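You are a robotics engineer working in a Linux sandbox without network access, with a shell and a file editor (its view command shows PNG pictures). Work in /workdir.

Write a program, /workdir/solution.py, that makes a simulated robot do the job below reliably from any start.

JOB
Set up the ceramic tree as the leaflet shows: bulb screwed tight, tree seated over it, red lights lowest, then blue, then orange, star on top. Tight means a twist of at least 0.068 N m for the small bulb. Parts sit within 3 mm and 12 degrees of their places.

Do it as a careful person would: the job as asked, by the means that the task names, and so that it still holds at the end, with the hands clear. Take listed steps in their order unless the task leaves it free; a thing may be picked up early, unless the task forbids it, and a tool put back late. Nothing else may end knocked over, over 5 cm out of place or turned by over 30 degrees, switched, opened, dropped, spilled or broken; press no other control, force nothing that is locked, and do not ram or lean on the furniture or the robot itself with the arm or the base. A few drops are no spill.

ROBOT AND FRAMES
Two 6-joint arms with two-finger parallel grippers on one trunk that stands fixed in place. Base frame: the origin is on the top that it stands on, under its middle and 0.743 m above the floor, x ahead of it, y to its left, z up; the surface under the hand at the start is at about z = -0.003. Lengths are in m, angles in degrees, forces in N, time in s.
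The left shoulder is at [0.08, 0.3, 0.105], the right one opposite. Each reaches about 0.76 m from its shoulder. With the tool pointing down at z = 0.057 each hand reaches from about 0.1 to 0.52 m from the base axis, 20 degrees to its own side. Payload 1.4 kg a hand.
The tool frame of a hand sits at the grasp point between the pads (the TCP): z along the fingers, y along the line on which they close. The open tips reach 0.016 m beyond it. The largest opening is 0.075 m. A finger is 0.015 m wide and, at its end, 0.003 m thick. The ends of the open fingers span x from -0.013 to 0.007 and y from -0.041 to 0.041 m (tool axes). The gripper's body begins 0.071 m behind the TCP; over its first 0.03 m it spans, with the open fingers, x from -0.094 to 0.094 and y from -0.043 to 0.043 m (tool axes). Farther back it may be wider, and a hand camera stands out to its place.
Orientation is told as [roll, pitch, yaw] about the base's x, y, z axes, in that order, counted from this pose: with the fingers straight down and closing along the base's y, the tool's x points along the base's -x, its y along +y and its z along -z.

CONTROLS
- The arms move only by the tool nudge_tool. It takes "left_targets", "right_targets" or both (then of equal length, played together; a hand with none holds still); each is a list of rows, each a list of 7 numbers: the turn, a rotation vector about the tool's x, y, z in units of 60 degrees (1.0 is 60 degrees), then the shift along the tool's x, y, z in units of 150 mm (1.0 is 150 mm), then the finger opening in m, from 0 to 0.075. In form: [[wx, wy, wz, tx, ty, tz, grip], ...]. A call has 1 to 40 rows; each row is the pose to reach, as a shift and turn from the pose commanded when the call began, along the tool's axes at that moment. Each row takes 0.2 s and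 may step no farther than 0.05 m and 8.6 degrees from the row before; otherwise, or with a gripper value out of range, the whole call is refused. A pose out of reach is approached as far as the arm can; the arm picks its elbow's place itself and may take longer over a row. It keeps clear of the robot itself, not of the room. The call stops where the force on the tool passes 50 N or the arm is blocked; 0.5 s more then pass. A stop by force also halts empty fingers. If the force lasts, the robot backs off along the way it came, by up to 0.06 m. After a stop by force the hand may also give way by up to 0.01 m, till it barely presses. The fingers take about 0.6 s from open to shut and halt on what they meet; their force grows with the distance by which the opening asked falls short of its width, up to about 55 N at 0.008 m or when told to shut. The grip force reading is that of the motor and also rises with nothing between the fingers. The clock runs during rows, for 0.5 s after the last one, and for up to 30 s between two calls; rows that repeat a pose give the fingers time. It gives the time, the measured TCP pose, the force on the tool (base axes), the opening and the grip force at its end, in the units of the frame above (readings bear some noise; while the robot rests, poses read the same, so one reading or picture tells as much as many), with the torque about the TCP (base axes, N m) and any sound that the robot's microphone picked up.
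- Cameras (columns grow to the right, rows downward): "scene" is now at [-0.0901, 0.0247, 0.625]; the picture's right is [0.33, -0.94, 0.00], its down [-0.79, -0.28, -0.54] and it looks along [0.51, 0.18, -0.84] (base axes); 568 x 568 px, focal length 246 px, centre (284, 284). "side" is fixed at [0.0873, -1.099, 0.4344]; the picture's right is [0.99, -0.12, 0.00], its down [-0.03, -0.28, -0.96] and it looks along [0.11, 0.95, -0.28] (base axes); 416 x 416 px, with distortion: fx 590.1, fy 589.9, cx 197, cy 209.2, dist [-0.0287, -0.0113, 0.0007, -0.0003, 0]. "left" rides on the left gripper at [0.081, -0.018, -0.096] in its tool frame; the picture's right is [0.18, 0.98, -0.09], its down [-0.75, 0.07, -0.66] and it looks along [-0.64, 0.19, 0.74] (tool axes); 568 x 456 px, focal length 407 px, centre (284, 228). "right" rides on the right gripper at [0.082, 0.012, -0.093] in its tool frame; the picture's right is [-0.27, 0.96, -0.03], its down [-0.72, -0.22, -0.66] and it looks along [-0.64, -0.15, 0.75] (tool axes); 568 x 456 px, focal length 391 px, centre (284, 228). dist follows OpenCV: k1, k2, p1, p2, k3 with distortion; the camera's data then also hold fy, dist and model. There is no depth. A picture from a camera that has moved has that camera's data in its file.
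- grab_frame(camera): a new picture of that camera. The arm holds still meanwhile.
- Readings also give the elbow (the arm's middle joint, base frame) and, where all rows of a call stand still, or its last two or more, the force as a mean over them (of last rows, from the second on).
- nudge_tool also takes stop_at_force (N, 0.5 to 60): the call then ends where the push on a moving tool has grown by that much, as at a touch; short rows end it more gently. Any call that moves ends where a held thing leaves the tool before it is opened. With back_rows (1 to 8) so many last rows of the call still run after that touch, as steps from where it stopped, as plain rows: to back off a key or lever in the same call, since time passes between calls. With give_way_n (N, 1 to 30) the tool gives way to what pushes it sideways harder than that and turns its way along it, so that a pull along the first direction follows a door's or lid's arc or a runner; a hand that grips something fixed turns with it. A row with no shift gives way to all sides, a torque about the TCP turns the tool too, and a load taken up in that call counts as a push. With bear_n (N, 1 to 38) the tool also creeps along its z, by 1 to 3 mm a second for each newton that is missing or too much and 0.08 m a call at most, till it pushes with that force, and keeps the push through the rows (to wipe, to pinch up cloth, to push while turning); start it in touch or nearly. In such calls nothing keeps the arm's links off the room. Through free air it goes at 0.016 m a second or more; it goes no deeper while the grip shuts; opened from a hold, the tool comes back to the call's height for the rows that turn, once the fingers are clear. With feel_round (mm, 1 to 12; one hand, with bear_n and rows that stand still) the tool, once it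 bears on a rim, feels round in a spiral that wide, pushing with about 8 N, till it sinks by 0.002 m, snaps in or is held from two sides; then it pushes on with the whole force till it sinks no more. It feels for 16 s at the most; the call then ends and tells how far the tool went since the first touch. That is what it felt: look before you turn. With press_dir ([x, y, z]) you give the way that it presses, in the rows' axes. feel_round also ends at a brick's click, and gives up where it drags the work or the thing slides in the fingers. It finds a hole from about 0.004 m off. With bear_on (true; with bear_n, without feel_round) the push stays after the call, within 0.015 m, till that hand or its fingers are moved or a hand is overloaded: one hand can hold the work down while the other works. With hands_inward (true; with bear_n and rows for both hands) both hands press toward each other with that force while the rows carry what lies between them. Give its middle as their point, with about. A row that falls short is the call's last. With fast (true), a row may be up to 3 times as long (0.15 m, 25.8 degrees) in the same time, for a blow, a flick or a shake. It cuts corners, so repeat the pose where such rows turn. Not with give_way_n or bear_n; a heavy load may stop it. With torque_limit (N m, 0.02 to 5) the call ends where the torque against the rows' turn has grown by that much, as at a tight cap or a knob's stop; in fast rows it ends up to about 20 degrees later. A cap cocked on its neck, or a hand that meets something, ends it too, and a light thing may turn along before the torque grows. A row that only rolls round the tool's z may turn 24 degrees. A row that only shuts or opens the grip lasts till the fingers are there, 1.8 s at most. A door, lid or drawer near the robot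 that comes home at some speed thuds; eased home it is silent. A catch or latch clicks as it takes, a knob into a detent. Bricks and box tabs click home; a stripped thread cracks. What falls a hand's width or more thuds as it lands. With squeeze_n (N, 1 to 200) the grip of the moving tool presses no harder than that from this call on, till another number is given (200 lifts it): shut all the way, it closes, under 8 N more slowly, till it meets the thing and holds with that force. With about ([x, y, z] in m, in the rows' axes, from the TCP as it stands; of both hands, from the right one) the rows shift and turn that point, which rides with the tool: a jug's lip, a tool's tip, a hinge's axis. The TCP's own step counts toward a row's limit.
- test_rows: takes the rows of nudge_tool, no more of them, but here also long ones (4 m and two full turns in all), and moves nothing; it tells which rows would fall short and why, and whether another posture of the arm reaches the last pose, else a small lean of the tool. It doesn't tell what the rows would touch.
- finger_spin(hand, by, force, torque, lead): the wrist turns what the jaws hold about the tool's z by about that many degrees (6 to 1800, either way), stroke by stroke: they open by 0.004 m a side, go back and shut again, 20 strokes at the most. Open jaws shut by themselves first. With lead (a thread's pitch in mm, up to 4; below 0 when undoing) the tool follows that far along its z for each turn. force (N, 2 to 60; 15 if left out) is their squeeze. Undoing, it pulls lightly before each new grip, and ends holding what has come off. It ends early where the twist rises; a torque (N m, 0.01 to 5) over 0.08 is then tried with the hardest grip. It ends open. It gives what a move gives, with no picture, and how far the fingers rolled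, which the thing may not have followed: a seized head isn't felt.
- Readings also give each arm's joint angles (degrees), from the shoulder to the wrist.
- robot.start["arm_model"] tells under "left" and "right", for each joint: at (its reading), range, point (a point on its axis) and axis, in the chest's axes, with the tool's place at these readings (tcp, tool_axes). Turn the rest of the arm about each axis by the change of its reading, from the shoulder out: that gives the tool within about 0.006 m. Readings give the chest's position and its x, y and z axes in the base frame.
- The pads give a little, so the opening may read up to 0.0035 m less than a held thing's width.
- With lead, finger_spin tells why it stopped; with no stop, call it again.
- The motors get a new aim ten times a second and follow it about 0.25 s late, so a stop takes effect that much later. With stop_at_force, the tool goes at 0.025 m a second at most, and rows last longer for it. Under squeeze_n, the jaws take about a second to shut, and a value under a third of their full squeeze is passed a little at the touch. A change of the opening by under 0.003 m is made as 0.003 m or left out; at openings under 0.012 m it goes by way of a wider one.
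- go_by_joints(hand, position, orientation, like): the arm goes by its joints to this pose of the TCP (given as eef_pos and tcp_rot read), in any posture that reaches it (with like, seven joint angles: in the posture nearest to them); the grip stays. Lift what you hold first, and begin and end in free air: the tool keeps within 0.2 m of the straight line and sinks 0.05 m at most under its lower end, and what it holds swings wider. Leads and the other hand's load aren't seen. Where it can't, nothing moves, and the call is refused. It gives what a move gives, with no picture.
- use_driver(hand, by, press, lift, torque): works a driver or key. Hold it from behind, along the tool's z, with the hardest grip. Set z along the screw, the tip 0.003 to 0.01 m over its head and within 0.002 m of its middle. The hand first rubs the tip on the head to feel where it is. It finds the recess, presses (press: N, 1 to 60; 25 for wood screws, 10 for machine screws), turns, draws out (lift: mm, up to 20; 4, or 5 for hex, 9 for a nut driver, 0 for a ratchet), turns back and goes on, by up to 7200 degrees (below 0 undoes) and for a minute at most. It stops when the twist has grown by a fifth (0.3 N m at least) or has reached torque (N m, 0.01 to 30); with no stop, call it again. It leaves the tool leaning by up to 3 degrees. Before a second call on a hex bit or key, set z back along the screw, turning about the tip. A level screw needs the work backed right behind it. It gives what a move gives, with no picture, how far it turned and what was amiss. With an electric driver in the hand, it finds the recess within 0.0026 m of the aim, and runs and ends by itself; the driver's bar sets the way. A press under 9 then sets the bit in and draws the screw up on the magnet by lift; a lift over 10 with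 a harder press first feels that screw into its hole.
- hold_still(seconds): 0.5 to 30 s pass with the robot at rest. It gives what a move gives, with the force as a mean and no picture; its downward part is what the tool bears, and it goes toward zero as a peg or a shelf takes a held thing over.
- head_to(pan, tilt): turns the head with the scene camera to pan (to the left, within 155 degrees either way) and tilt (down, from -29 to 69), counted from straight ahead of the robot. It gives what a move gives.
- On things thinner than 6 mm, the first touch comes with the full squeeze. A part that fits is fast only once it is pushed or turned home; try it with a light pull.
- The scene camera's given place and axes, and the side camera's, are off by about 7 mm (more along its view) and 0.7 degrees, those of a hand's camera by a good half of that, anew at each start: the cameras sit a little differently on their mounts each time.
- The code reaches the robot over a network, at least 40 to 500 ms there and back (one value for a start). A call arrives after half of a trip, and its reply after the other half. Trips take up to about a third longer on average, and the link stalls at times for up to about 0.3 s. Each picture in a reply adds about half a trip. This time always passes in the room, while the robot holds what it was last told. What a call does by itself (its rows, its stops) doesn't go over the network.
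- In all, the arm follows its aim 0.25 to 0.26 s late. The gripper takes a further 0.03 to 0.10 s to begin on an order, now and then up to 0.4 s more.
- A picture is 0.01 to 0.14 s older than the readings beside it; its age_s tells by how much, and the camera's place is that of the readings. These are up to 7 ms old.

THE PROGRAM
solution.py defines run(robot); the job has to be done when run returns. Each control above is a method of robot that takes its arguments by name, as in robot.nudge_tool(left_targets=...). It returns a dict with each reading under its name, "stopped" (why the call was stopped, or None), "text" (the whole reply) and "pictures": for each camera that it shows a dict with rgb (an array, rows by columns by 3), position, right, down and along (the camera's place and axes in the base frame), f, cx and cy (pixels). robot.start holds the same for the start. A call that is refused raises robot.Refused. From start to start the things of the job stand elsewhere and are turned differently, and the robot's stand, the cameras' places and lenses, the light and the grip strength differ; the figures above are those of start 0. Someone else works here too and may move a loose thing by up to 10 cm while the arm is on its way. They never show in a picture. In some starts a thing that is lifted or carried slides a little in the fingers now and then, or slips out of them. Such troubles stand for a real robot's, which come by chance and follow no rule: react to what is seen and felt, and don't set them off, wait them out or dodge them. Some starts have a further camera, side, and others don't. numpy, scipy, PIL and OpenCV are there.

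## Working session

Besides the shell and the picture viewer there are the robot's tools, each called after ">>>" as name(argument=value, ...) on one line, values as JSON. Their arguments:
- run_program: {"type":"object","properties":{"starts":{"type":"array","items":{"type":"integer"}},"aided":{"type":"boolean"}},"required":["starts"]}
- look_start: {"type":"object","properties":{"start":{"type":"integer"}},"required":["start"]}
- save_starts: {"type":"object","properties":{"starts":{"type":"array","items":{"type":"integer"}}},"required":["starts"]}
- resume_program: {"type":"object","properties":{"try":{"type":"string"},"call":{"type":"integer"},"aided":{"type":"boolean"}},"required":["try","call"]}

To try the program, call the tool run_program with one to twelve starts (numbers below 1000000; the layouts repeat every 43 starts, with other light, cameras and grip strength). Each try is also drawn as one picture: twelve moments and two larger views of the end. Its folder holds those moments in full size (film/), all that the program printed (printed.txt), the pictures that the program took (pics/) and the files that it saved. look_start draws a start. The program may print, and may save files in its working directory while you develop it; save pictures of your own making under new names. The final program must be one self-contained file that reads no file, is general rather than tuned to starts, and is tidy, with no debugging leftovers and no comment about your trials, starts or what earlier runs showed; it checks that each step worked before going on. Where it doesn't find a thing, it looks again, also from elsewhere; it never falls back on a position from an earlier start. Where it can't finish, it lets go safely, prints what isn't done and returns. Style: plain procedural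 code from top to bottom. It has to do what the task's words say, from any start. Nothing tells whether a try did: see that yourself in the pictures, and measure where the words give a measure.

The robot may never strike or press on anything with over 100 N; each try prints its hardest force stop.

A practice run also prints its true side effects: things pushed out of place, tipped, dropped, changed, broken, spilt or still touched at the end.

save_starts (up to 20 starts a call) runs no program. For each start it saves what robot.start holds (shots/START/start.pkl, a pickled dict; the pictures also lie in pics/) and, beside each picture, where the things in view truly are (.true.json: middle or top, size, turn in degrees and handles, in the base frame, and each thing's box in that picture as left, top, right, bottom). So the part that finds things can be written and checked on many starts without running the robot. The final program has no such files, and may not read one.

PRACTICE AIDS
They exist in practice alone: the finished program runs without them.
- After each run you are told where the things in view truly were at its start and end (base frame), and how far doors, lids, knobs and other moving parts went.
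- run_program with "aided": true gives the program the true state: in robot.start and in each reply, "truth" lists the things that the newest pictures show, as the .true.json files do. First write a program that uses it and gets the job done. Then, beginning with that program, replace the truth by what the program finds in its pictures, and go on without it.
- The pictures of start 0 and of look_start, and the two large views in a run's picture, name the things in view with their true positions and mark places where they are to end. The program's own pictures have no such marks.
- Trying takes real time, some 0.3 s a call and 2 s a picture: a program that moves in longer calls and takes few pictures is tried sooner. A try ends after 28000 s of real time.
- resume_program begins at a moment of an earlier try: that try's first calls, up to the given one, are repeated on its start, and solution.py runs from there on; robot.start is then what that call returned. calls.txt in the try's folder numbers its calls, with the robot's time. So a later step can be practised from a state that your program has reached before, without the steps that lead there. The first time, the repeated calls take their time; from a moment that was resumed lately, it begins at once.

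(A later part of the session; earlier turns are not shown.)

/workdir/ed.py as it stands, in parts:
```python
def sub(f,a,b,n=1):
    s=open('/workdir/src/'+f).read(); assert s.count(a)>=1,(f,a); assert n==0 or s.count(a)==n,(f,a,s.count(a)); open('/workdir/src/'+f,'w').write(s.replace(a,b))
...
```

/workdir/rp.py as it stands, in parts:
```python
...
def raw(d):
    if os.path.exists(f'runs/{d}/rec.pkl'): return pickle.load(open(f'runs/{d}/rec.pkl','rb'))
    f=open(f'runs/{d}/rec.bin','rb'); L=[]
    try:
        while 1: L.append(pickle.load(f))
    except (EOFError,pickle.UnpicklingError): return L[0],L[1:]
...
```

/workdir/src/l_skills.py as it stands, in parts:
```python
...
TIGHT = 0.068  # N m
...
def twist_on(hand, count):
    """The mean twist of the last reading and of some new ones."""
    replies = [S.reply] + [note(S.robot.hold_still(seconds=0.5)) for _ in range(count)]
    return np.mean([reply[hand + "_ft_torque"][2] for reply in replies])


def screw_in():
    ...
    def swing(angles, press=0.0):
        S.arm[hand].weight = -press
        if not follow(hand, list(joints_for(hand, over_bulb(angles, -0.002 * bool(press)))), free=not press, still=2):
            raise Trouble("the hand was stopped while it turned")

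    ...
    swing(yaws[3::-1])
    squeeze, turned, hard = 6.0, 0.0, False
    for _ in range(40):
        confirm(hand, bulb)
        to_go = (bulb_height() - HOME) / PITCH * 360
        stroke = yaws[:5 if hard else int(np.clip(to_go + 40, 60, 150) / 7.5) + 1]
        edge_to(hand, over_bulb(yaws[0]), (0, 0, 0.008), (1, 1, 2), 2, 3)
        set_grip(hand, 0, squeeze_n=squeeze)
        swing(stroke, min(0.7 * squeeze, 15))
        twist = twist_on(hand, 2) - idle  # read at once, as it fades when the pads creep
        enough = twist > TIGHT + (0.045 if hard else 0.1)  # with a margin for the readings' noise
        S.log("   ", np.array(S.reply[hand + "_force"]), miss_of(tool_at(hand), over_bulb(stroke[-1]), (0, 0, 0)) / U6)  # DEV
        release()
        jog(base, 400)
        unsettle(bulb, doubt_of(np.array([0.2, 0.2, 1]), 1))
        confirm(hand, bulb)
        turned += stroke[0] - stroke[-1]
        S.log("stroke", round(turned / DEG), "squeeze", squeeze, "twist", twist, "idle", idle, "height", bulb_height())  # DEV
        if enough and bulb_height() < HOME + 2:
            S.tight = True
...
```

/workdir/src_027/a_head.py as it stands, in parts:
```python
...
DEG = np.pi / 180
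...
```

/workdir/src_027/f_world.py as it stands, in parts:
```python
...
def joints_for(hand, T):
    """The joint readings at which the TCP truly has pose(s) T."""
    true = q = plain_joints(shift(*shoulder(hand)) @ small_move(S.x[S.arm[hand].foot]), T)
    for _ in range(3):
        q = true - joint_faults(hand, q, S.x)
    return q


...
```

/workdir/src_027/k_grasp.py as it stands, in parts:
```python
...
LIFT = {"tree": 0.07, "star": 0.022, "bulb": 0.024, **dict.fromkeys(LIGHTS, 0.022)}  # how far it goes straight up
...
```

```bash
cd /workdir && cat src/k_grasp.py
```

```text
# ---------------------------------------------------------------- choosing how to hold a thing and where to take it
# A hold is the tool's pose in the thing's frame. Costs are in rough units; inf means that it can't be done.

LIFT = {"tree": 0.07, "star": 0.022, "bulb": 0.024, **dict.fromkeys(LIGHTS, 0.022)}  # how far it goes straight up
LENGTH = {"bulb": GLASS[-1][1], **dict.fromkeys(LIGHTS, HEAD[-1][1])}
TO_TAKE, TO_LET_GO = 0.010, 0.006  # how much wider than a thing the fingers open
STAR_SPAN = 44.1  # between its two side points
EXTRA_MOVE, AWKWARD = 2.5, 12


def width_of(kind, hold):
    if kind == "star" and abs(hold[0, 1]) > 0.7:
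        return STAR_SPAN * MM * size()
    return (LENGTH[kind] if kind in LENGTH and abs(hold[2, 1]) > 0.7 else 2 * GIRTH[kind]) * MM * size()


def holds_for(kind):
    """Holds across a thing, with each lean of the tool, and end to end, with their costs."""
    spots = {  # height on the thing, turn about it, x and z of the point between the pads, cost
        "tree": [(176, spin, 0, 5, 0) for spin in range(0, 90, 10)], "bulb": [(32, 0, 0, 8, 0), (32, 0, 0, 11, 0.5)],
        "star": [(41, 0, 0, 7, 0), (46, 0, 0, 10, 0.4), (45.7, 90, 1, 11.5, 3)],
    }.get(kind, [(21, 0, 1, 10, 0), (23, 0, 1, 11.5, 0.3), (25, 0, 1, 12.5, 1.2), (20, 0, -1, 12.5, 0.4), (20, 0, 3, 12.5, 0.4)])
    holds, costs = [], []
    for (height, spin, x, z, cost), lean in itertools.product(spots, range(-130, 131, 10)):
        holds.append(shift(0, 0, height * MM * size()) @ turn(2, spin * DEG) @ turn(1, np.pi + lean * DEG)
                     @ shift(-x * MM, 0, -z * MM))
        end_on = np.exp(-((lean - 36) / 20) ** 2) * (kind in LENGTH)  # the camera would look along its axis
        costs.append(cost + 1.5 * end_on + 0.004 * abs(lean) + 2 * (kind == "bulb" and lean != 0))
    for (x, z, cost), way in itertools.product([(0, 11, 3), (3, 12, 3.5), (-1, 13, 3.7)] * (kind in LENGTH), (1, -1)):
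        holds.append(shift(0, 0, LENGTH[kind] * MM * size() / 2) @ turn(0, way * np.pi / 2)
                     @ shift(-x * MM, 0, -z * MM))
        costs.append(cost)
    return np.array(holds), np.array(costs)


def spins_for(kind, T, giving):
    """The turns about its own axis that make no difference to a thing at the pose T; the first one levels it."""
    step = {"star": (180, 90), "tree": (90, 90)}.get(kind, (15, 7.5))[giving]
    return turn(2, heading(T[2]) * (kind in LENGTH) + np.arange(0, 360, step) * DEG)


def work_cost(hand, tools, opening, lift, without, sights):
    """What it costs to go down to, and up from, each pose of the tool, while seeing some points."""
    shape, tools = tools.shape[:-2], tools.reshape(-1, 4, 4)
    raised = shift(0, 0, np.array([0, 0.5, 1]) * lift)[:, None] @ tools
    q = joints_for(hand, raised)
    room = joint_room(hand, q).min(0)
    cost = np.where(room > DEG, 1.5 * np.clip(1 - room / (14 * DEG), 0, 1) ** 2 + 3 * (room < 4 * DEG), np.inf)
    things = things_solids(without)
    for level, solids in [(0, things), (2, things), (1, things), (0, room_solids(hand))]:
        left = np.flatnonzero(np.isfinite(cost))
        if len(left):
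            gap = clearance(hand, q[level, left], solids, opening, tip_slack=0.007, far=0.01) / MM
            brushing = (gap < 1.2) * (AWKWARD + 2 * (1.2 - gap))
            cost[left] += np.where(gap > -5, (np.maximum(9 - gap, 0) / 5.5) ** 2 + brushing, np.inf)
    left = np.flatnonzero(np.isfinite(cost))
    if len(left):
        cost[left] += 1 - in_sight(hand, raised[2, left], sights, opening, things).mean(1)
    return cost.reshape(shape)


def cost_table(kind, T, holds, without, giving):
    """The cost of taking a thing from the pose T, or of giving it up there, by hand, hold and spin."""
    tools = T @ spins_for(kind, T, giving) @ holds[:, None]
    heights = (165, 187) if kind == "tree" else (13, 16) if giving else (13, 1.5 * MIDDLE[kind])
    sights = carry(T, lathe([(4, z) for z in heights], count=3) * MM * size())
    openings = np.array([width_of(kind, hold) for hold in holds]) + (TO_LET_GO if giving else TO_TAKE)
    table = np.zeros((2,) + tools.shape[:2])
    for (k, hand), opening in itertools.product(enumerate(SIDE), set(openings)):
        table[k, openings == opening] = work_cost(hand, tools[openings == opening], opening, LIFT[kind], without, sights)
    flat = np.maximum(angle_between(tools[..., :3, 2], -UP) / DEG - 55, 0)  # from the side a hole is harder to hit
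    return table + 0.1 * flat


def seat_pose(seat):
    return footing(seat, S.x)


def seats_for(kind):
    """The places where things of this kind belong."""
    if kind in ("bulb", "tree"):
        on, places = the("base"), [(0, 0, 29.5 if kind == "tree" else 36)]
    else:
        on, places = the("tree"), [(x, y, z - STEM[-1][1]) for x, y, z in CUPS.get(kind, [(0, 0, 187)])]
    return [Record(name=(kind, k), on=on, anchor=shift(*np.array(place) * MM)) for k, place in enumerate(places)]


def free_spots(thing):
    """Places where there is room for a thing, so near to the work or to its own place that they are on the table."""
    home = (thing.taken_from if thing.on in SIDE else pose_of(thing))[:3, 3] * (1, 1, 0)
    table = [rod(pose_of(the("board"))[:3, 3], pose_of(the("base"))[:3, 3], 0.25), rod(home, home, 0.06)]
    spots = GRID[::3, ::3].reshape(-1, 3)
    spots = spots[(spots[:, 0] > 0.14) & (length(spots) < 0.55) & (gap_at(spots, table) < 0)]
    solids = things_solids([thing]) + room_solids("left") + room_solids("right")
    return spots[gap_at(spots + UP * (table_height() + 0.01), solids) > (0.09 if thing.kind == "tree" else 0.05)]


def stops_for(thing):
    """Places where a thing can be put down in order to take it anew: holes of the board, free spots on the table."""
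    kind, board, stops = thing.kind, the("board"), []
    for x, y, z in {"tree": [], "bulb": [BULB_HOLE], "star": HOLES + [STAR_HOLE]}.get(kind, HOLES):
        if gap_at(spot_on(board, (x, y, z + 10)), things_solids([thing, board])) > 0.016:
            stops.append(Record(name=None, on=board, anchor=shift(x * MM, y * MM, (z - STEM[-1][1]) * MM)))
    lying = shift(0, 0, GIRTH[kind] * MM * size()) @ turn(0, np.pi / 2) @ shift(0, 0, -MIDDLE[kind] * MM)
    for x, y, _ in S.random.permutation(free_spots(thing))[:24]:
        T = shift(x, y, 0) @ turn(2, S.random.uniform(0, 2 * np.pi))
        stops.append(Record(name=None, on=None, anchor=T if kind == "tree" else T @ lying))
    return stops


def hold_on(thing):
    return inv(pose_of(thing)) @ tool_at(thing.on)


def plan_moves(thing, seats, stops=()):
    """For each seat, the first move on the cheapest way there, by up to two stops."""
    kind = thing.kind
    holds, hold_costs = holds_for(kind)
    spins = spins_for(kind, pose_of(thing), False)
    if thing.on in SIDE:
        holds, hold_costs = np.r_[holds, [hold_on(thing)]], np.r_[hold_costs, 0]
        taking = np.full((2, len(holds), 1), np.inf)
        taking[list(SIDE).index(thing.on), -1] = 0
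    else:
        taking = cost_table(kind, pose_of(thing), holds, [thing], False)
        tools = pose_of(thing) @ spins @ holds[:, None]
        for hand, tool in thing.failed:  # what went wrong before is not tried again so soon
            taking[list(SIDE).index(hand)] += 2 * np.exp(-((tools - tool)[..., :3, :3] ** 2).sum((-1, -2)) / 0.8)
    places = list(seats) + list(stops)
    giving = np.array([cost_table(kind, seat_pose(place), holds, [thing], bool(place.name)).min(2) for place in places])
    for hand, hold in thing.missed:
        giving[:len(seats), list(SIDE).index(hand)] += 5 * np.exp(-((holds - hold)[:, 2, :3] ** 2).sum(-1) / 0.15)
    first = (taking.min(2) + hold_costs + giving).reshape(len(places), -1)
    first += [[0 if place.name else 2 * apart(seat_pose(place), pose_of(thing))] for place in places]
    step = (giving[:, None] + giving + hold_costs).min((2, 3)) + EXTRA_MOVE
    step[:len(seats)] = np.inf
    np.fill_diagonal(step, 0)
    total = first.min(1)[:, None] + (step[:, :, None] + step).min(1)
    moves = []
    for goal in range(len(seats)):
        place = total[:, goal].argmin()
        hand, hold = divmod(first[place].argmin(), len(holds))
        moves.append(Record(thing=thing, cost=total[place, goal], hand=list(SIDE)[hand], to=places[place],
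                            hold=spins[taking[hand, hold].argmin()] @ holds[hold], seat=seats[goal]))
    return moves


def share_out(things, seats):
    """Straight moves that give each thing a seat of its own as cheaply as can be, the cheapest first."""
    moves = [plan_moves(thing, seats) for thing in things]
    costs = np.array([[min(move.cost, 7 + 0.001 * min(move.cost, 99)) for move in row] for row in moves])
    chosen = [moves[i][j] for i, j in zip(*linear_sum_assignment(costs))]
    return sorted(chosen, key=lambda move: min(move.cost, 7) + 2 * move.thing.tries)


def taking_cost(thing, without=()):
    holds, hold_costs = holds_for(thing.kind)
    return (cost_table(thing.kind, pose_of(thing), holds, [thing, *without], False).min((0, 2)) + hold_costs).min()


def apart(a, b):
    """The level distance between two poses."""
    return length((a - b)[:2, 3])


def move_aside(thing, other, distance):
    """The cheapest move that takes a thing this far from another one."""
    stops = [stop for stop in stops_for(thing) if apart(seat_pose(stop), pose_of(other)) > distance
             and apart(seat_pose(stop), pose_of(the("base"))) > 0.15]
    moves = plan_moves(thing, stops) if stops else []
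    return min(moves, key=lambda move: move.cost + EXTRA_MOVE * (move.to.on is None), default=Record(cost=np.inf))


def next_move(things, seats):
    """The next move toward filling the seats; where none is good, one that makes room."""
    moves = []
    for move in share_out(things, seats):
        if move.cost > 4.5:
            move = plan_moves(move.thing, [move.seat], stops_for(move.thing))[0]
        if move.cost < AWKWARD:
            return move
        moves.append(move)
    for thing in things if things[0].on not in SIDE else ():
        reach = {other: 0.2 if other.kind == "tree" else 0.08 for other in all_of(*ORDER)
                 if other is not thing and other.on in (None, the("board"))}
        near = sorted((other for other in reach if apart(pose_of(other), pose_of(thing)) < reach[other]),
                      key=lambda other: apart(pose_of(other), pose_of(thing)) / reach[other])
        if taking_cost(thing, near) < taking_cost(thing) - EXTRA_MOVE:
            for other in near:
                move = move_aside(other, thing, reach[other])
                if move.cost < AWKWARD:
                    return move
    return min(moves, key=lambda move: move.cost)


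FINGERTIP = np.array([0.0015, 0, 0.014])


def best_push(thing):
    """The cost, the hand, the tool's first pose and the shift by which to push a thing out of a tight place."""
    middle, balls = spot_on(thing, (0, 0, MIDDLE[thing.kind])), balls_of(thing.kind, pose_of(thing))
    ground = table_height() + BOARD[2] * MM * size() * over_board(middle)
    walls = things_solids([thing] + [the("board")] * int(over_board(middle))) + room_solids("left") + room_solids("right")
    tools = (turn(2, np.arange(0, 360, 20) * DEG)[:, None, None] @ turn(0, np.array([-25, 0, 25]) * DEG)[:, None]
             @ turn(1, np.arange(130, 231, 20) * DEG)).reshape(-1, 4, 4) @ shift(*-FINGERTIP)
    tools = shift(0, 0, ground + 0.002 - (carry(tools, FINGER_BALLS[:, :3])[..., 2] - FINGER_BALLS[:, 3]).min(1)) @ tools
    anchor, pose, best = thing.anchor, pose_of(thing), (np.inf,)
    for way in turn(2, heading(pose[:, 2]) + np.arange(0, 360, 30) * DEG)[:, :3, 0]:
        back = ((middle - balls[:, :3]) @ way + balls[:, 3]).max() + 0.011
        first = shift(*(middle - back * way)[:2], 0) @ tools
        gaps = [(gap_at(balls[:, :3] + k * 0.01 * way, walls) - balls[:, 3]).min() for k in range(6)]
        for far in (far for far in (2, 5) if min(gaps[:far + 1]) > min(gaps[0], 0) - 0.002):
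            thing.anchor = anchor @ shift(*far * 0.01 * way @ pose[:3, :3])
            after, thing.anchor = min(taking_cost(thing), 40) + S.random.uniform(0, 2), anchor
            for hand in SIDE:
                cost = after + sum(work_cost(hand, shift(*way * step) @ first, 0.003, 0.022, [thing], middle[None])
                                   for step in (0, far * 0.01 + 0.008)) / 2
                if cost.min() < best[0]:
                    best = cost.min(), hand, first[cost.argmin()], way * (far * 0.01 + 0.008)
    S.log("best push", best[0])  # DEV
    return best


def move_for_tree():
    """Seats the tree, but first takes away what would then be hard to get at under its branches."""
    tree, seat = the("tree"), seats_for("tree")[0]
    near = [thing for thing in all_of("star", *LIGHTS) if apart(pose_of(thing), seat_pose(seat)) < 0.15]
    if tree.on is None:
        before, tree.on, tree.anchor = tree.anchor, seat.on, seat.anchor
        hemmed_in = [thing for thing in near if taking_cost(thing) > 3]
        tree.on, tree.anchor = None, before
        for thing in hemmed_in:
            move = move_aside(thing, seat.on, 0.15)
            if move.cost < AWKWARD:
                return move
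    return next_move([tree], [seat])
```

```bash
cd /workdir && cat src/b_kin.py; cat > t23.py <<'EOF'
from rp import *
st,L=raw(sys.argv[1]); a,b=int(sys.argv[2]),int(sys.argv[3])
for i,(n,k,o) in enumerate(L[a-1:b],a):
    if n=='nudge_tool':
        h='left' if 'left_targets' in k else 'right'
        print(i,h,len(k[h+'_targets']),o[h+'_eef_pos'],o[h+'_tcp_rot'],o[h+'_joint angles'])
EOF
python t23.py 027_start55 269 286; python t23.py 025_start7 224 236
```

```text
# ---------------------------------------------------------------- geometry

def unit(v):
    return np.asarray(v) / (np.linalg.norm(v, axis=-1, keepdims=True) + 1e-12)


def wrap(angle, period=2 * np.pi):
    return (angle + period / 2) % period - period / 2


def turn(axis, angle):
    """4x4 turn(s) about the x, y or z axis (0, 1, 2)."""
    angle = np.asarray(angle, float)
    T = np.zeros(angle.shape + (4, 4))
    i, j = (axis + 1) % 3, (axis + 2) % 3
    T[..., axis, axis] = T[..., 3, 3] = 1
    T[..., i, i] = T[..., j, j] = np.cos(angle)
    T[..., j, i] = np.sin(angle)
    T[..., i, j] = -T[..., j, i]
    return T


def shift(x, y, z):
    """4x4 shift(s)."""
    v = np.stack(np.broadcast_arrays(x, y, z), -1)
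    T = np.zeros(v.shape[:-1] + (4, 4)) + np.eye(4)
    T[..., :3, 3] = v
    return T


def small_move(v):
    """4x4 move(s) from a shift and a rotation vector."""
    v = np.asarray(v, float)
    T = shift(v[..., 0], v[..., 1], v[..., 2])
    T[..., :3, :3] = Rotation.from_rotvec(v[..., 3:6]).as_matrix()
    return T


def move_size(T):
    """The shift and rotation vector of 4x4 move(s)."""
    return np.concatenate([T[..., :3, 3], Rotation.from_matrix(T[..., :3, :3]).as_rotvec()], -1)


inv = np.linalg.inv


def carry(T, points):
    """Points (n, 3) carried by move(s) T."""
    return np.asarray(points, float) @ np.swapaxes(T[..., :3, :3], -1, -2) + T[..., None, :3, 3]


def scaled(T, factor):
    """The move(s) T with the shift made longer by a factor."""
    return shift(*np.moveaxis(T[..., :3, 3] * (np.asarray(factor)[..., None] - 1), -1, 0)) @ T


def point_of(T, point):
    return carry(T, [point])[..., 0, :]


def heading(v):
    return np.arctan2(v[..., 1], v[..., 0])


def length(v):
    return np.linalg.norm(v, axis=-1)


def angle_between(a, b):
    return np.arccos(np.clip((unit(a) * unit(b)).sum(-1), -1, 1))


def doubt_of(mm, degrees, frame=np.eye(4)):
    """The covariance of a small move that has these spreads in the given frame."""
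    A = move_size(frame @ small_move(np.eye(6) * 1e-6) @ inv(frame)).T / 1e-6
    return A @ np.diag(np.r_[np.ones(3) * mm * MM, np.ones(3) * degrees * DEG] ** 2) @ A.T


# ---------------------------------------------------------------- the arms
# Joint angles are kept in radians, with the same signs for both arms.

TOOL = shift(0.044, 0, 0.1663)  # from the wrist's centre to the TCP
LOWEST = np.array([-145, -88, 2, -88, -84, -118]) * DEG
HIGHEST = np.array([145, 118, 175, 88, 84, 118]) * DEG


def shoulder(hand):
    return np.array([0.06, 0.3 * SIDE[hand], 0.105])


def plain_links(foot, q):
    """The frames of the six links and of the TCP, for a faultless arm whose shoulder has the frame foot."""
    frames = [foot @ turn(2, q[..., 0])]
    steps = [((0.02, 0, 0), 1), ((0, 0, 0.264), 1), ((-0.06, 0, 0.245), 1), ((0, 0, 0.074), 0), ((0, 0, 0), 2)]
    for j, (offset, axis) in enumerate(steps):
        frames.append(frames[-1] @ shift(*offset) @ turn(axis, q[..., j + 1]))
    return frames + [frames[-1] @ TOOL]


def plain_joints(foot, T):
    """The joint angles that put a faultless arm's TCP at pose(s) T; NaN where it is out of reach."""
    T = inv(foot) @ T
    wrist = (T @ inv(TOOL))[..., :3, 3]
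    yaw = heading(wrist)
    M = turn(2, -yaw) @ T
    lean = -np.arcsin(np.clip(M[..., 1, 2], -1, 1))
    roll = np.arctan2(M[..., 1, 0], M[..., 1, 1])
    pitch = np.arctan2(M[..., 0, 2], M[..., 2, 2]) % (2 * np.pi)
    x = np.hypot(wrist[..., 0], wrist[..., 1]) - 0.02 - 0.074 * np.sin(pitch)
    z = wrist[..., 2] - 0.074 * np.cos(pitch)
    upper, fore = 0.264, np.hypot(0.06, 0.245)
    c = (x * x + z * z - upper ** 2 - fore ** 2) / (2 * upper * fore)
    bend = np.arccos(np.where(np.abs(c) <= 1, c, np.nan))
    lift = np.arctan2(x, z) - np.arctan2(fore * np.sin(bend), upper + fore * np.cos(bend))
    elbow = bend + np.arctan2(0.06, 0.245)
    return np.stack([yaw, lift, elbow, pitch - lift - elbow, lean, roll], -1)


def levers(q):
    """How far the TCP sinks for a radian of each joint."""
    fore, pitch = q[..., 1] + q[..., 2], q[..., 1] + q[..., 2] + q[..., 3]
    x, y, z = np.moveaxis((turn(0, q[..., 4]) @ turn(2, q[..., 5]) @ TOOL)[..., :3, 3], -1, 0)
    wrist = x * np.cos(pitch) + (0.074 + z) * np.sin(pitch)
    elbow = wrist + 0.245 * np.sin(fore) - 0.06 * np.cos(fore)
    roll = -TOOL[0, 3] * np.sin(q[..., 5]) * np.sin(pitch) - x * np.sin(q[..., 4]) * np.cos(pitch)
    return np.stack([0 * x, elbow + 0.264 * np.sin(q[..., 1]), elbow, wrist, -y * np.cos(pitch), roll], -1)


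def joint_loads(q, weight=0.0):
    """The torque on each joint, in N m, from the arm's own weight and from one that it holds."""
    fore, pitch = q[..., 1] + q[..., 2], q[..., 1] + q[..., 2] + q[..., 3]
    wrist = (1.0 + 0.67 * np.cos(q[..., 4])) * np.sin(pitch) - 0.23 * np.cos(pitch)
    elbow = wrist + 4.7 * np.sin(fore) - 1.4 * np.cos(fore)
    lift, lean = elbow + 8.25 * np.sin(q[..., 1]), 0.67 * np.sin(q[..., 4]) * np.cos(pitch)
    return np.stack([0 * lift, lift, elbow, wrist, lean, 0 * lift], -1) + (weight * levers(q) if weight else 0)

269 left 1 [0.3781, 0.38, 0.1677] [-1.3, 49.4, -114.8] [13.6, -3.5, 0.0, 119.5, 53.2, 138.6, -105.4]
270 left 10 [0.3821, 0.3812, 0.1956] [-0.7, 50.9, -114.3] [13.5, -4.2, 0.0, 114.6, 57.6, 139.9, -106.0]
271 left 4 [0.3788, 0.3793, 0.1987] [-0.5, 49.5, -114.0] [13.8, -4.5, 0.0, 113.4, 60.1, 138.6, -104.9]
272 left 13 [0.3808, 0.379, 0.2387] [-0.1, 49.3, -113.8] [13.6, -4.4, 0.0, 104.1, 68.8, 138.3, -105.3]
273 left 2 [0.3805, 0.3786, 0.2387] [-0.2, 49.3, -114.0] [13.7, -4.4, 0.0, 104.1, 69.0, 138.3, -105.3]
275 left 20 [0.3257, 0.2987, 0.1734] [13.1, -12.4, -40.2] [8.2, -8.7, 0.0, 102.0, 69.3, 94.7, -31.3]
276 left 20 [0.2993, 0.1579, 0.2638] [-45.6, 8.3, 32.3] [2.4, -14.1, 0.0, 99.7, 69.3, 49.8, 47.5]
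277 left 18 [0.3583, 0.1712, 0.277] [-1.3, 49.8, 107.1] [-4.2, -8.2, 0.0, 99.2, 72.4, 42.4, 110.9]
279 left 20 [0.3594, 0.1716, 0.3483] [-1.6, 49.9, 107.2] [-4.3, -2.6, 0.0, 77.0, 88.5, 42.4, 111.3]
280 left 2 [0.3597, 0.1717, 0.3485] [-1.6, 49.9, 107.2] [-4.3, -2.5, 0.0, 76.8, 88.6, 42.4, 111.3]
281 left 18 [0.3806, 0.3762, 0.205] [-3.2, 50.2, 136.3] [-41.3, -3.7, 0.0, 111.7, 61.1, 40.6, 101.5]
282 left 12 [0.38, 0.3737, 0.1821] [-4.0, 51.9, 135.1] [-41.5, -3.2, 0.0, 117.5, 54.7, 38.9, 100.8]
283 left 3 [0.3799, 0.3737, 0.1816] [-4.0, 51.7, 135.1] [-41.4, -3.2, 0.0, 117.5, 54.8, 39.1, 100.9]
284 left 1 [0.38, 0.3735, 0.1817] [-4.0, 51.7, 135.1] [-41.4, -3.2, 0.0, 117.5, 54.8, 39.1, 100.9]
285 left 11 [0.3804, 0.3721, 0.2195] [-2.6, 51.6, 136.1] [-41.1, -3.9, 0.0, 109.4, 64.1, 39.1, 101.3]
286 left 2 [0.3803, 0.3716, 0.2261] [-2.4, 51.6, 136.3] [-41.0, -3.9, 0.0, 107.9, 65.7, 39.1, 101.3]
224 left 1 [0.3093, 0.3584, 0.1649] [-3.1, 48.4, -126.4] [23.0, -23.1, 0.0, 134.3, 58.5, 137.6, -106.6]
225 left 10 [0.3124, 0.3607, 0.1942] [-2.2, 50.3, -125.6] [22.7, -23.8, 0.0, 129.3, 62.6, 139.3, -107.3]
226 left 4 [0.3107, 0.3582, 0.1965] [-2.6, 48.8, -125.9] [23.1, -23.5, 0.0, 127.6, 65.2, 138.0, -106.5]
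227 left 10 [0.3122, 0.3588, 0.2358] [-2.3, 48.7, -125.6] [22.7, -22.7, 0.0, 118.2, 73.4, 137.8, -106.8]
228 left 2 [0.3121, 0.3589, 0.2358] [-2.3, 48.7, -125.6] [22.7, -22.7, 0.0, 118.2, 73.5, 137.8, -106.8]
230 left 20 [0.2922, 0.3195, 0.1859] [21.4, -5.5, -39.7] [11.9, -14.3, 0.0, 105.5, 73.7, 106.4, -28.9]
231 left 20 [0.2922, 0.1884, 0.2386] [-31.4, 3.9, 36.8] [2.5, -12.6, 0.0, 96.8, 77.3, 63.9, 44.8]
232 left 20 [0.3561, 0.1649, 0.2892] [-6.8, 52.9, 94.0] [-4.6, -2.7, 0.0, 93.3, 79.0, 37.5, 97.9]
233 left 3 [0.3634, 0.1724, 0.2835] [-1.1, 52.7, 102.5] [-5.8, -2.8, 0.0, 94.3, 78.0, 38.0, 102.3]
234 right 19 [0.291, 0.0361, 0.1002] [52.1, 1.3, -3.9] [37.0, 8.8, 0.0, 120.2, 11.5, 52.8, 55.4]
```

```bash
cd /workdir && cat > e1.py <<'EOF'
from ed import *
sub('l_skills.py', """        swing(stroke, min(0.7 * squeeze, 15))
        twist = twist_on(hand, 2) - idle  # read at once, as it fades when the pads creep
        enough = twist > TIGHT + (0.045 if hard else 0.1)  # with a margin for the readings' noise
""", """        wanted = TIGHT + (0.045 if hard else 0.07)  # with a margin for the readings' noise
        for piece in np.split(stroke, range(3, len(stroke), 2) if to_go < 400 else []):
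            swing(piece, min(0.7 * squeeze, 15))
            if twist_on(hand, 0) - idle > wanted + 0.02:  # going on would only drag the base round
                break
        stroke = stroke[stroke >= piece[-1]]
        twist = twist_on(hand, 2) - idle  # read at once, as it fades when the pads creep
        enough = twist > wanted
""")
sub('k_grasp.py', """opening, LIFT[kind], without, sights)
    flat""", """opening, LIFT[kind], without, sights)
        if kind == "tree":  # a wrist that leans far to one side would tilt it on the way
            table[k] += np.nan_to_num(joints_for(hand, tools)[..., 4] / (33 * DEG)) ** 4
    flat""")
EOF
python e1.py; cat t20.py; ls runs/027_start55/snap* | head -8; cat src/a_head.py src/c_shapes.py src/e_edges.py
```

```text
# replay one step from a snapshot: t20.py RUN CALL
from rp import *
import sys, cmp
G=do_next.__globals__
def replay(d,call,show=True):
    load(f'runs/{d}/snap_{call:04d}.pkl'); R=S.robot=Replay(d,call); S.reply=R.last=[o for n,k,o in R.L[:call] if isinstance(o,dict) and 'left_force' in o][-1]
    npic=lambda:sum(n=='grab_frame' or isinstance(o,dict) and bool(o.get('pictures')) for n,k,o in R.L[:R.i])
    S.log=lambda *a: print('     ',*[np.round(x,1) if isinstance(x,np.ndarray) else x for x in a])
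    def lk(hand,target=None):
        v=_look(hand,target)
        if target is not None and target.on in SIDE and show:
            f=target.fit
            print(npic(),hand,v.shown[target],'in tool',(point_of(inv(tool_at(target.on)),spot_on(target,(0,0,21)))/MM).round(1),'tip',(point_of(inv(tool_at(target.on)),spot_on(target,(0,0,0)))/MM).round(1),
                  f and 'worth %.2f n %.0f extra %.1f'%(f.worth,f.edges.weight.sum(),np.sqrt(np.trace(f.extra[:3,:3]))/MM),'sd',(np.sqrt(S.P.diagonal()[target.slot[:3]])/MM).round(1))
        return v
    G['look']=lk
    try: do_next()
    except Trouble as e: print('TROUBLE',e)
_look=G['look']
if __name__=='__main__': replay(sys.argv[1],int(sys.argv[2]))
runs/027_start55/snap_0016.pkl
runs/027_start55/snap_0077.pkl
runs/027_start55/snap_0093.pkl
runs/027_start55/snap_0133.pkl
runs/027_start55/snap_0253.pkl
runs/027_start55/snap_0278.pkl
runs/027_start55/snap_0286.pkl
runs/027_start55/snap_0352.pkl
"""Sets up the ceramic tree: bulb, tree, red, blue and orange lights, star."""
import contextlib
import functools
import itertools

import cv2
import numpy as np
from scipy import ndimage
from scipy.optimize import linear_sum_assignment
from scipy.spatial import ConvexHull
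from scipy.spatial.transform import Rotation

MM = 0.001
DEG = np.pi / 180
UP = np.array([0.0, 0.0, 1.0])
SIDE = {"left": 1, "right": -1}
OTHER = {"left": "right", "right": "left"}


class Record:
    """Some named values."""

    def __init__(self, **values):
        vars(self).update(values)


class Trouble(Exception):
    """A step did not go as planned."""


S = Record()  # all that is known about the robot and the room



# ---------------------------------------------------------------- shapes
# Each thing is a set of convex parts, in mm from its foot. The set's true size is measured as one factor.

def lathe(profile, at=(0, 0, 0), count=32):
    a = np.arange(count) * 2 * np.pi / count
    return np.concatenate([np.c_[r * np.cos(a), r * np.sin(a), np.full(count, z)] for r, z in profile]) + at


def oblong(half_x, half_y, z, count=1):
    t, one = np.linspace(-1, 1, count, endpoint=False), np.ones(count)
    return np.c_[half_x * np.r_[t, one, -t, -one], half_y * np.r_[-one, t, one, -t], np.full(4 * count, z)]


def part(corners, colour, weight=1.0, reverse=0.0, solid=True):
    """weight: how much its edges count; reverse: how much they count with any other kind of contrast."""
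    corners = np.asarray(corners, float) * MM
    middle = (corners.min(0) + corners.max(0)) / 2
    planes = np.unique(ConvexHull(corners).equations.round(7), axis=0) if solid else None
    return Record(corners=corners, colour=colour, weight=weight, reverse=reverse, planes=planes,
                           middle=middle, radius=length(corners - middle).max())


def round_about(radius, z, first):
    return [(radius * np.cos(a), radius * np.sin(a), z) for a in (first + 90 * np.arange(4)) * DEG]


LIGHTS = ("red", "blue", "orange")
ORDER = ("bulb", "tree") + LIGHTS + ("star",)
CUPS = {"red": round_about(71.3, 19.7, 45), "blue": round_about(57.4, 64.7, 0), "orange": round_about(42.3, 109.9, 45)}
BRANCHES = [(0, 50, 66, 33), (45, 94, 53, 22), (90, 136, 38, 14), (134, 163, 24, 10)]  # two heights, two radii
BOARD = np.array([87.9, 94.9, 15.2])  # half its width and depth, and its height
HOLES = [((i - 1.5) * 41.9, (j - 1.5) * 41.9, BOARD[2]) for i in range(4) for j in range(3)]
STAR_HOLE, BULB_HOLE = (21, 73, BOARD[2]), (-63, 73, BOARD[2])
STEM = [(1.1, 0), (1.95, 0.9), (2.35, 2.2), (2.35, 11.3)]
HEAD = [(5.7, 11.3), (6.2, 17), (6.2, 22), (5.7, 27), (4.5, 32), (2.85, 36), (1.2, 38.8)]
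THREAD = [(1.6, 0), (5.95, 4.2), (5.95, 14.6)]
GLASS = [(6, 14.6), (10.9, 28), (11.1, 33), (10.1, 39), (8.45, 45), (5.95, 50), (3.85, 53.3)]
MIDDLE = {"tree": 90, "base": 20, "board": 8, "star": 38.5, "bulb": 32, **dict.fromkeys(LIGHTS, 22)}
GIRTH = {"tree": 10.4, "star": 5.8, "bulb": 11.1, **dict.fromkeys(LIGHTS, 6.2)}  # half its width where it is held


def tree_shape():
    parts = []
    for cup in sum(CUPS.values(), []):
        parts += [part(lathe([(7.8, -12.2), (7.8, 0)], cup), "white", reverse=0.4),
                  part(lathe([(3.75, 0)], cup), "dark", 0.6, solid=False)]
    parts += [part(lathe([(10.4, 163.3), (10.4, 187)]), "green", 0.7, reverse=0.3),
              part(lathe([(3.85, 187)]), "dark", 0.4, solid=False)]
    return parts + [part(lathe([(r0 - 3, z0 + 1), (r1 - 1.5, z1)], count=12), "green", 0)
                    for z0, z1, r0, r1 in BRANCHES]


def base_shape():
    return [part(lathe([(61.2, 5.9), (61.2, 7.5), (57.6, 13)], count=64), "white", 0.6, reverse=0.2),
            part(lathe([(51.5, 16), (46, 29.5)], count=64), "white", reverse=0.2),
            part(np.r_[oblong(22, 22, 34.7), oblong(19, 19, 38.9)], "crease", 0.5, reverse=0.15),
            part(lathe([(10.4, 38.9), (10.4, 43)]), "brass"), part(lathe([(7.6, 43)]), "dark", 0.3, solid=False)]


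def board_shape():
    slab = part(np.r_[oblong(*BOARD[:2], 0, 7), oblong(*BOARD, 7)], "wood")
    return [slab] + [part(lathe([(2.8, 0)], hole, 16), "dark", solid=False) for hole in HOLES]


def star_shape():
    parts = [part(lathe(STEM), "yellow"), part(lathe([(5.5, 11.3), (5.5, 30)]), "yellow")]
    for point in np.arange(5) * 72:
        corners = [(23.2, point), (10.2, point + 36), (10.2, point - 36), (9.2, point + 180)]
        parts.append(part([(r * np.sin(a * DEG), y, 38.5 + r * np.cos(a * DEG))
                           for r, a in corners for y in (-5.8, 5.8)], "yellow"))
    return parts


def hand_shape(opening):
    """The fingers and the gripper's body in the tool's frame."""
    tip = [(7, 0, 16), (-4.7, 0, 16), (7, 2.9, 16.6), (-4.7, 2.5, 16.6)]
    knee = [(7.2, 0.75, -10.5), (-28.3, 0.75, -10.5), (7, 7.7, -10.5), (-28.3, 6.4, -10.5)]
    root = [(7.3, 3.55, -52), (7.1, 25, -52), (-56.8, 3.15, -40), (-56.8, 18, -40)]
    rail = [(x, y, z) for x, z in [(9, -66), (-94, -66), (-94, -50)] for y in (3, 25)]
    parts = [part(np.r_[oblong(50, 43, -62), oblong(50, 43, -85)] + (-43, 0, 0), "dark", 0)]
    for side in (1, -1):
        for corners, weight in [(tip + knee, 1), (knee + root, 0.3), (root + rail, 0)]:
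            parts.append(part((np.array(corners) + (0, opening / 2 / MM, 0)) * (1, side, 1), "dark", weight))
    return parts


SHAPES = {"tree": tree_shape(), "base": base_shape(), "board": board_shape(), "star": star_shape(),
          "bulb": [part(lathe(THREAD), "brass", 0.7, reverse=0.7), part(lathe(GLASS), "white", reverse=1)],
          **{colour: [part(lathe(profile), colour, reverse=0.6) for profile in (STEM, HEAD)] for colour in LIGHTS}}

# ---------------------------------------------------------------- fitting shapes to pictures

# Weights on log red, green and blue that make a colour stand out from what is round it.
STANDS_OUT = {"white": (0.5, -0.1, 0.6), "dark": (-0.35, -0.35, -0.3), "red": (1, -1, 0), "blue": (-1, 0.1, 0.9),
              "orange": (1.1, -0.5, -0.6), "yellow": (0.2, 0.8, -1), "green": (-1, 0.6, -0.3),
              "brass": (0.5, 0.2, -1), "wood": (1.5, -1, -0.5), "crease": (1.6, 1.6, 1.6)}
ANY_CHANGE = np.float32([(0.33, 0.34, 0.33), (1.4, -1.4, 0), (0.6, 0.6, -1.2)]).T


def make_view(picture):
    rgb = np.asarray(picture["rgb"], np.float32)
    return Record(rgb=rgb, log=np.log(cv2.GaussianBlur(rgb, (0, 0), 0.7) + 14), f=picture["f"],
                           middle=np.array([picture["cx"], picture["cy"]]) - 0.5)


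def pixels(view, points):
    """Where points in the camera's frame lie in its picture."""
    return points[..., :2] / np.maximum(points[..., 2:], 1e-3) * view.f + view.middle


def rays(view, uv):
    uv = (np.asarray(uv, float) - view.middle) / view.f
    return unit(np.concatenate([uv, np.ones(uv.shape[:-1] + (1,))], -1))


def in_picture(view, uv, border=3):
    return ((uv > border) & (uv < np.array(view.rgb.shape[1::-1]) - 1 - border)).all(-1)


def sample(image, uv):
    uv = uv.astype(np.float32)
    flat = uv.reshape(len(uv), -1, 2)
    values = cv2.remap(image, flat, None, cv2.INTER_LINEAR, borderMode=cv2.BORDER_REPLICATE)
    return values.reshape(uv.shape[:-1] + image.shape[2:])


def ray_entry(part, eye, points, pad):
    """Where the rays from eye (0) through points (1) enter a convex part; inf where they miss."""
    entry = np.full(len(points), np.inf)
    off = np.linalg.norm(np.cross(unit(points - eye), part.middle - eye), axis=1)
    near = np.flatnonzero(off < part.radius + pad)
    a = part.planes[:, :3] @ eye + part.planes[:, 3] - pad
    slope = (points[near] - eye) @ part.planes[:, :3].T + 1e-12
    t = -a / slope
    enter, leave = np.where(slope < 0, t, 0).max(1), np.where(slope > 0, t, np.inf).min(1)
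    entry[near] = np.where(enter < leave, enter, np.inf)
    return entry


def outline(view, parts, T, others=(), spacing=3.0):
    """The visible edge points of a shape that T carries into the camera's frame.

    others lists what may hide it, each as (parts, T, margin)."""
    points, normals, owner = [np.zeros((0, 3))], [np.zeros((0, 2))], [np.zeros(0, int)]
    for k, part in enumerate(parts):
        corners = part.corners[carry(T, part.corners)[:, 2] > 0.03]
        if not part.weight or len(corners) < 3:
            continue
        uv = pixels(view, carry(T, corners))
        a = cv2.convexHull(uv.astype(np.float32), returnPoints=False)[:, 0]
        b = np.roll(a, -1)
        side = uv[b] - uv[a]
        length = np.linalg.norm(side, axis=1) + 1e-9
        ends = np.cumsum(length)
        count = int(np.clip(ends[-1] / spacing, 10, 40 + min(ends[-1], 3000) / 12))
        at = (np.arange(count) + 0.5) / count * ends[-1]
        e = np.searchsorted(ends, at)
        share = ((ends[e] - at) / length[e])[:, None]
        points.append(corners[a[e]] * share + corners[b[e]] * (1 - share))
        normals.append(unit(side[e][:, ::-1] * (1, -1)))
        owner.append(np.full(count, k))
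    points, normals, owner = np.concatenate(points), np.concatenate(normals), np.concatenate(owner)
    seen = carry(T, points)
    beside = seen + np.c_[normals, np.zeros(len(seen))] * seen[:, 2:] / view.f
    keep = in_picture(view, pixels(view, seen))
    eye, own_beside = inv(T)[:3, 3], carry(inv(T), beside)
    colours = np.array([part.colour for part in parts])[owner]
    for k, part in enumerate(parts):
        if part.planes is not None:
            entry = ray_entry(part, eye, own_beside, 0.0)
            keep &= (owner == k) | ~((entry < 0.992) | (np.isfinite(entry) & (colours == part.colour)))
    for other_parts, other_T, pad in others:
        eye, there = inv(other_T)[:3, 3], carry(inv(other_T), beside)
        for part in other_parts:
            if part.planes is not None:
                entry = ray_entry(part, eye, there, pad)
                keep &= ~((entry < 0.99) | (np.isfinite(entry) & (colours == part.colour) & (colours != "white")))
    owner = owner[keep]
    return Record(points=points[keep], normals=normals[keep], owner=owner,
                           mix=np.array([STANDS_OUT[part.colour] for part in parts], np.float32)[owner],
                           reverse=np.array([part.reverse for part in parts])[owner],
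                           weight=np.array([part.weight for part in parts])[owner])


def edge_strength(view, edges, uv, width=1.3):
    """How well the picture at uv (n, ..., 2) shows each edge, from 0 to 1."""
    spread = (slice(None),) + (None,) * (uv.ndim - 2)
    step = width * edges.normals[spread]
    change = sample(view.log, uv - step) - sample(view.log, uv + step)
    fall = (change * edges.mix[spread]).sum(-1)
    loose = edges.reverse > 0
    fall[loose] = np.maximum(fall[loose], (length(change[loose] @ ANY_CHANGE) - 0.02) * edges.reverse[spread][loose])
    return fall / (np.abs(fall) + 0.15)


def pixel_slopes(view, T, points):
    """The pixels of a shape's points, and how they change with a small move of the shape."""
    moved = pixels(view, carry(T @ small_move(np.eye(7, 6, -1) * 1e-5), points))
    return moved[0], np.moveaxis(moved[1:] - moved[0], 0, -1) / 1e-5


def rough_fit(view, edges, T, doubt):
    """The move within the doubt that lays the outline best on the picture, to a pixel or two."""
    uv, J = pixel_slopes(view, T, edges.points)
    whole = J.mean(0)
    spread = whole @ doubt @ whole.T + 0.1 * np.eye(2)
    gain = doubt @ whole.T @ inv(spread)
    draws = np.random.default_rng(0).normal(size=(300, 6)) * np.linspace(0, 1.2, 300)[:, None] ** 0.4
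    bends = draws @ np.linalg.cholesky(doubt).T @ (np.eye(6) - gain @ whole).T
    rank = np.arange(len(uv)) - np.searchsorted(edges.owner, edges.owner)
    starts = np.flatnonzero(rank % 12 == 0)
    slopes = np.add.reduceat(J, starts) / np.diff(np.r_[starts, len(uv)])[:, None, None]
    cells = np.clip(np.round(np.einsum("gij,kj->kgi", slopes, bends) / 2), -7, 7).astype(int)
    cells, first = np.unique(cells, axis=0, return_index=True)
    reach, extra = int(np.clip(1.5 * np.sqrt(spread.diagonal().max()), 2, 36)), np.abs(cells).max()
    line = 2.0 * np.arange(-reach - extra, reach + extra + 1)
    moves = np.stack(np.meshgrid(line, line, indexing="ij"), -1)
    strength = edge_strength(view, edges, uv[:, None, None] + moves) * edges.weight[:, None, None]
    maps = np.add.reduceat(strength, starts) / edges.weight.sum()
    windows = np.lib.stride_tricks.sliding_window_view(maps, (2 * reach + 1,) * 2, (1, 2))
    moves = moves[extra:len(line) - extra, extra:len(line) - extra]
    scores = sum(windows[g, cells[:, g, 0] + extra, cells[:, g, 1] + extra] for g in range(len(starts)))
    scores -= 0.004 * (((moves @ inv(spread)) * moves).sum(-1) + 0.3 * (draws[first] ** 2).sum(1)[:, None, None])
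    k, i, j = np.unravel_index(scores.argmax(), scores.shape)
    return bends[first[k]] + gain @ moves[i, j]


def find_edges(view, edges, T, reach):
    """For each outline point, how far outward its edge lies, how clear it is, and if its inside is the brighter."""
    uv = pixels(view, carry(T, edges.points))
    n = edges.normals
    along = n[:, ::-1] * (1, -1)
    across = np.array([-1.0, 0, 1])[:, None, None] * along[:, None, None]
    offsets = np.arange(-reach, reach + 0.1, 0.5)
    strength = edge_strength(view, edges, uv[:, None, None] + across + offsets[:, None] * n[:, None, None]).mean(1)
    strength /= 1.001 - strength
    peak = (strength * np.exp(-0.5 * (offsets / reach) ** 2)).argmax(1)
    offset, clear = offsets[peak], strength[np.arange(len(uv)), peak]
    clear = np.where((peak > 0) & (peak < len(offsets) - 1), clear, 0)
    window = np.linspace(-2.5, 2.5, 11)
    for _ in range(2):
        line = uv[:, None, None] + across + (offset[:, None, None] + window)[..., None] * n[:, None, None]
        colour = sample(view.rgb, line).mean(1)
        inner, outer = colour[:, :2].mean(1), colour[:, -2:].mean(1)
        change = inner - outer
        grey = unit(inner + outer + 1)
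        way = change - 0.7 * grey * (change * grey).sum(1, keepdims=True)
        share = ((colour - outer[:, None]) * way[:, None]).sum(-1) / ((change * way).sum(1)[:, None] + 1e-3)
        offset = offset + np.clip(0.5 * share[:, 1:-1].sum(1) - 2.25, -1, 1)
    brighter = np.tanh(5 * np.log((inner.sum(1) + 30) / (outer.sum(1) + 30)))
    return (uv * n).sum(1) + offset, np.clip((clear - 0.25) / 0.9, 0, 1), brighter


def fit_shape(view, parts, T, doubt, others=()):
    """Fits a shape's pose in the camera's frame, from T with covariance doubt (a move in the shape's frame).

    Gives the pose, what the picture alone says about it, and the share of the outline that was found."""
    edges = outline(view, parts, T, others)
    if len(edges.points) < 12:
        return None
    prior = np.zeros((7, 7))
    prior[:6, :6], prior[6, 6] = inv(doubt), 1 / 0.25 ** 2
    x = np.r_[rough_fit(view, edges, T, doubt), 0]  # the move, and how many pixels too wide bright things look
    for search, noise in ((5.0, 2.5), (3.5, 1.2), (2.5, 0.7), (2.0, 0.5)):
        edges = outline(view, parts, T @ small_move(x), others)
        if len(edges.points) < 12:
            return None
        found, clear, brighter = find_edges(view, edges, T @ small_move(x), search)
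        for _ in range(4):
            uv, J = pixel_slopes(view, T @ small_move(x), edges.points)
            J = np.c_[(J * edges.normals[..., None]).sum(1), brighter]
            miss = found - (uv * edges.normals).sum(1) - x[6] * J[:, 6]
            weight = edges.weight * clear / (1 + (miss / noise) ** 2) ** 2
            told = J.T @ (J * weight[:, None])
            x += np.linalg.solve(told + prior, J.T @ (weight * miss) - prior @ x)
    told[6, 6] += prior[6, 6]
    told = told[:6, :6] - np.outer(told[:6, 6], told[6, :6]) / told[6, 6]
    hit = (clear > 0.15) & (np.abs(miss) < 1.2)
    return Record(pose=T @ small_move(x), move=x[:6], told=told, pull=(told + prior[:6, :6]) @ x[:6],
                           share=edges.weight @ hit / edges.weight.sum(), count=edges.weight @ hit,
                           surprise=x[:6] @ prior[:6, :6] @ x[:6], edges=edges, hit=hit, found=found, clear=clear, wide=x[6])
```

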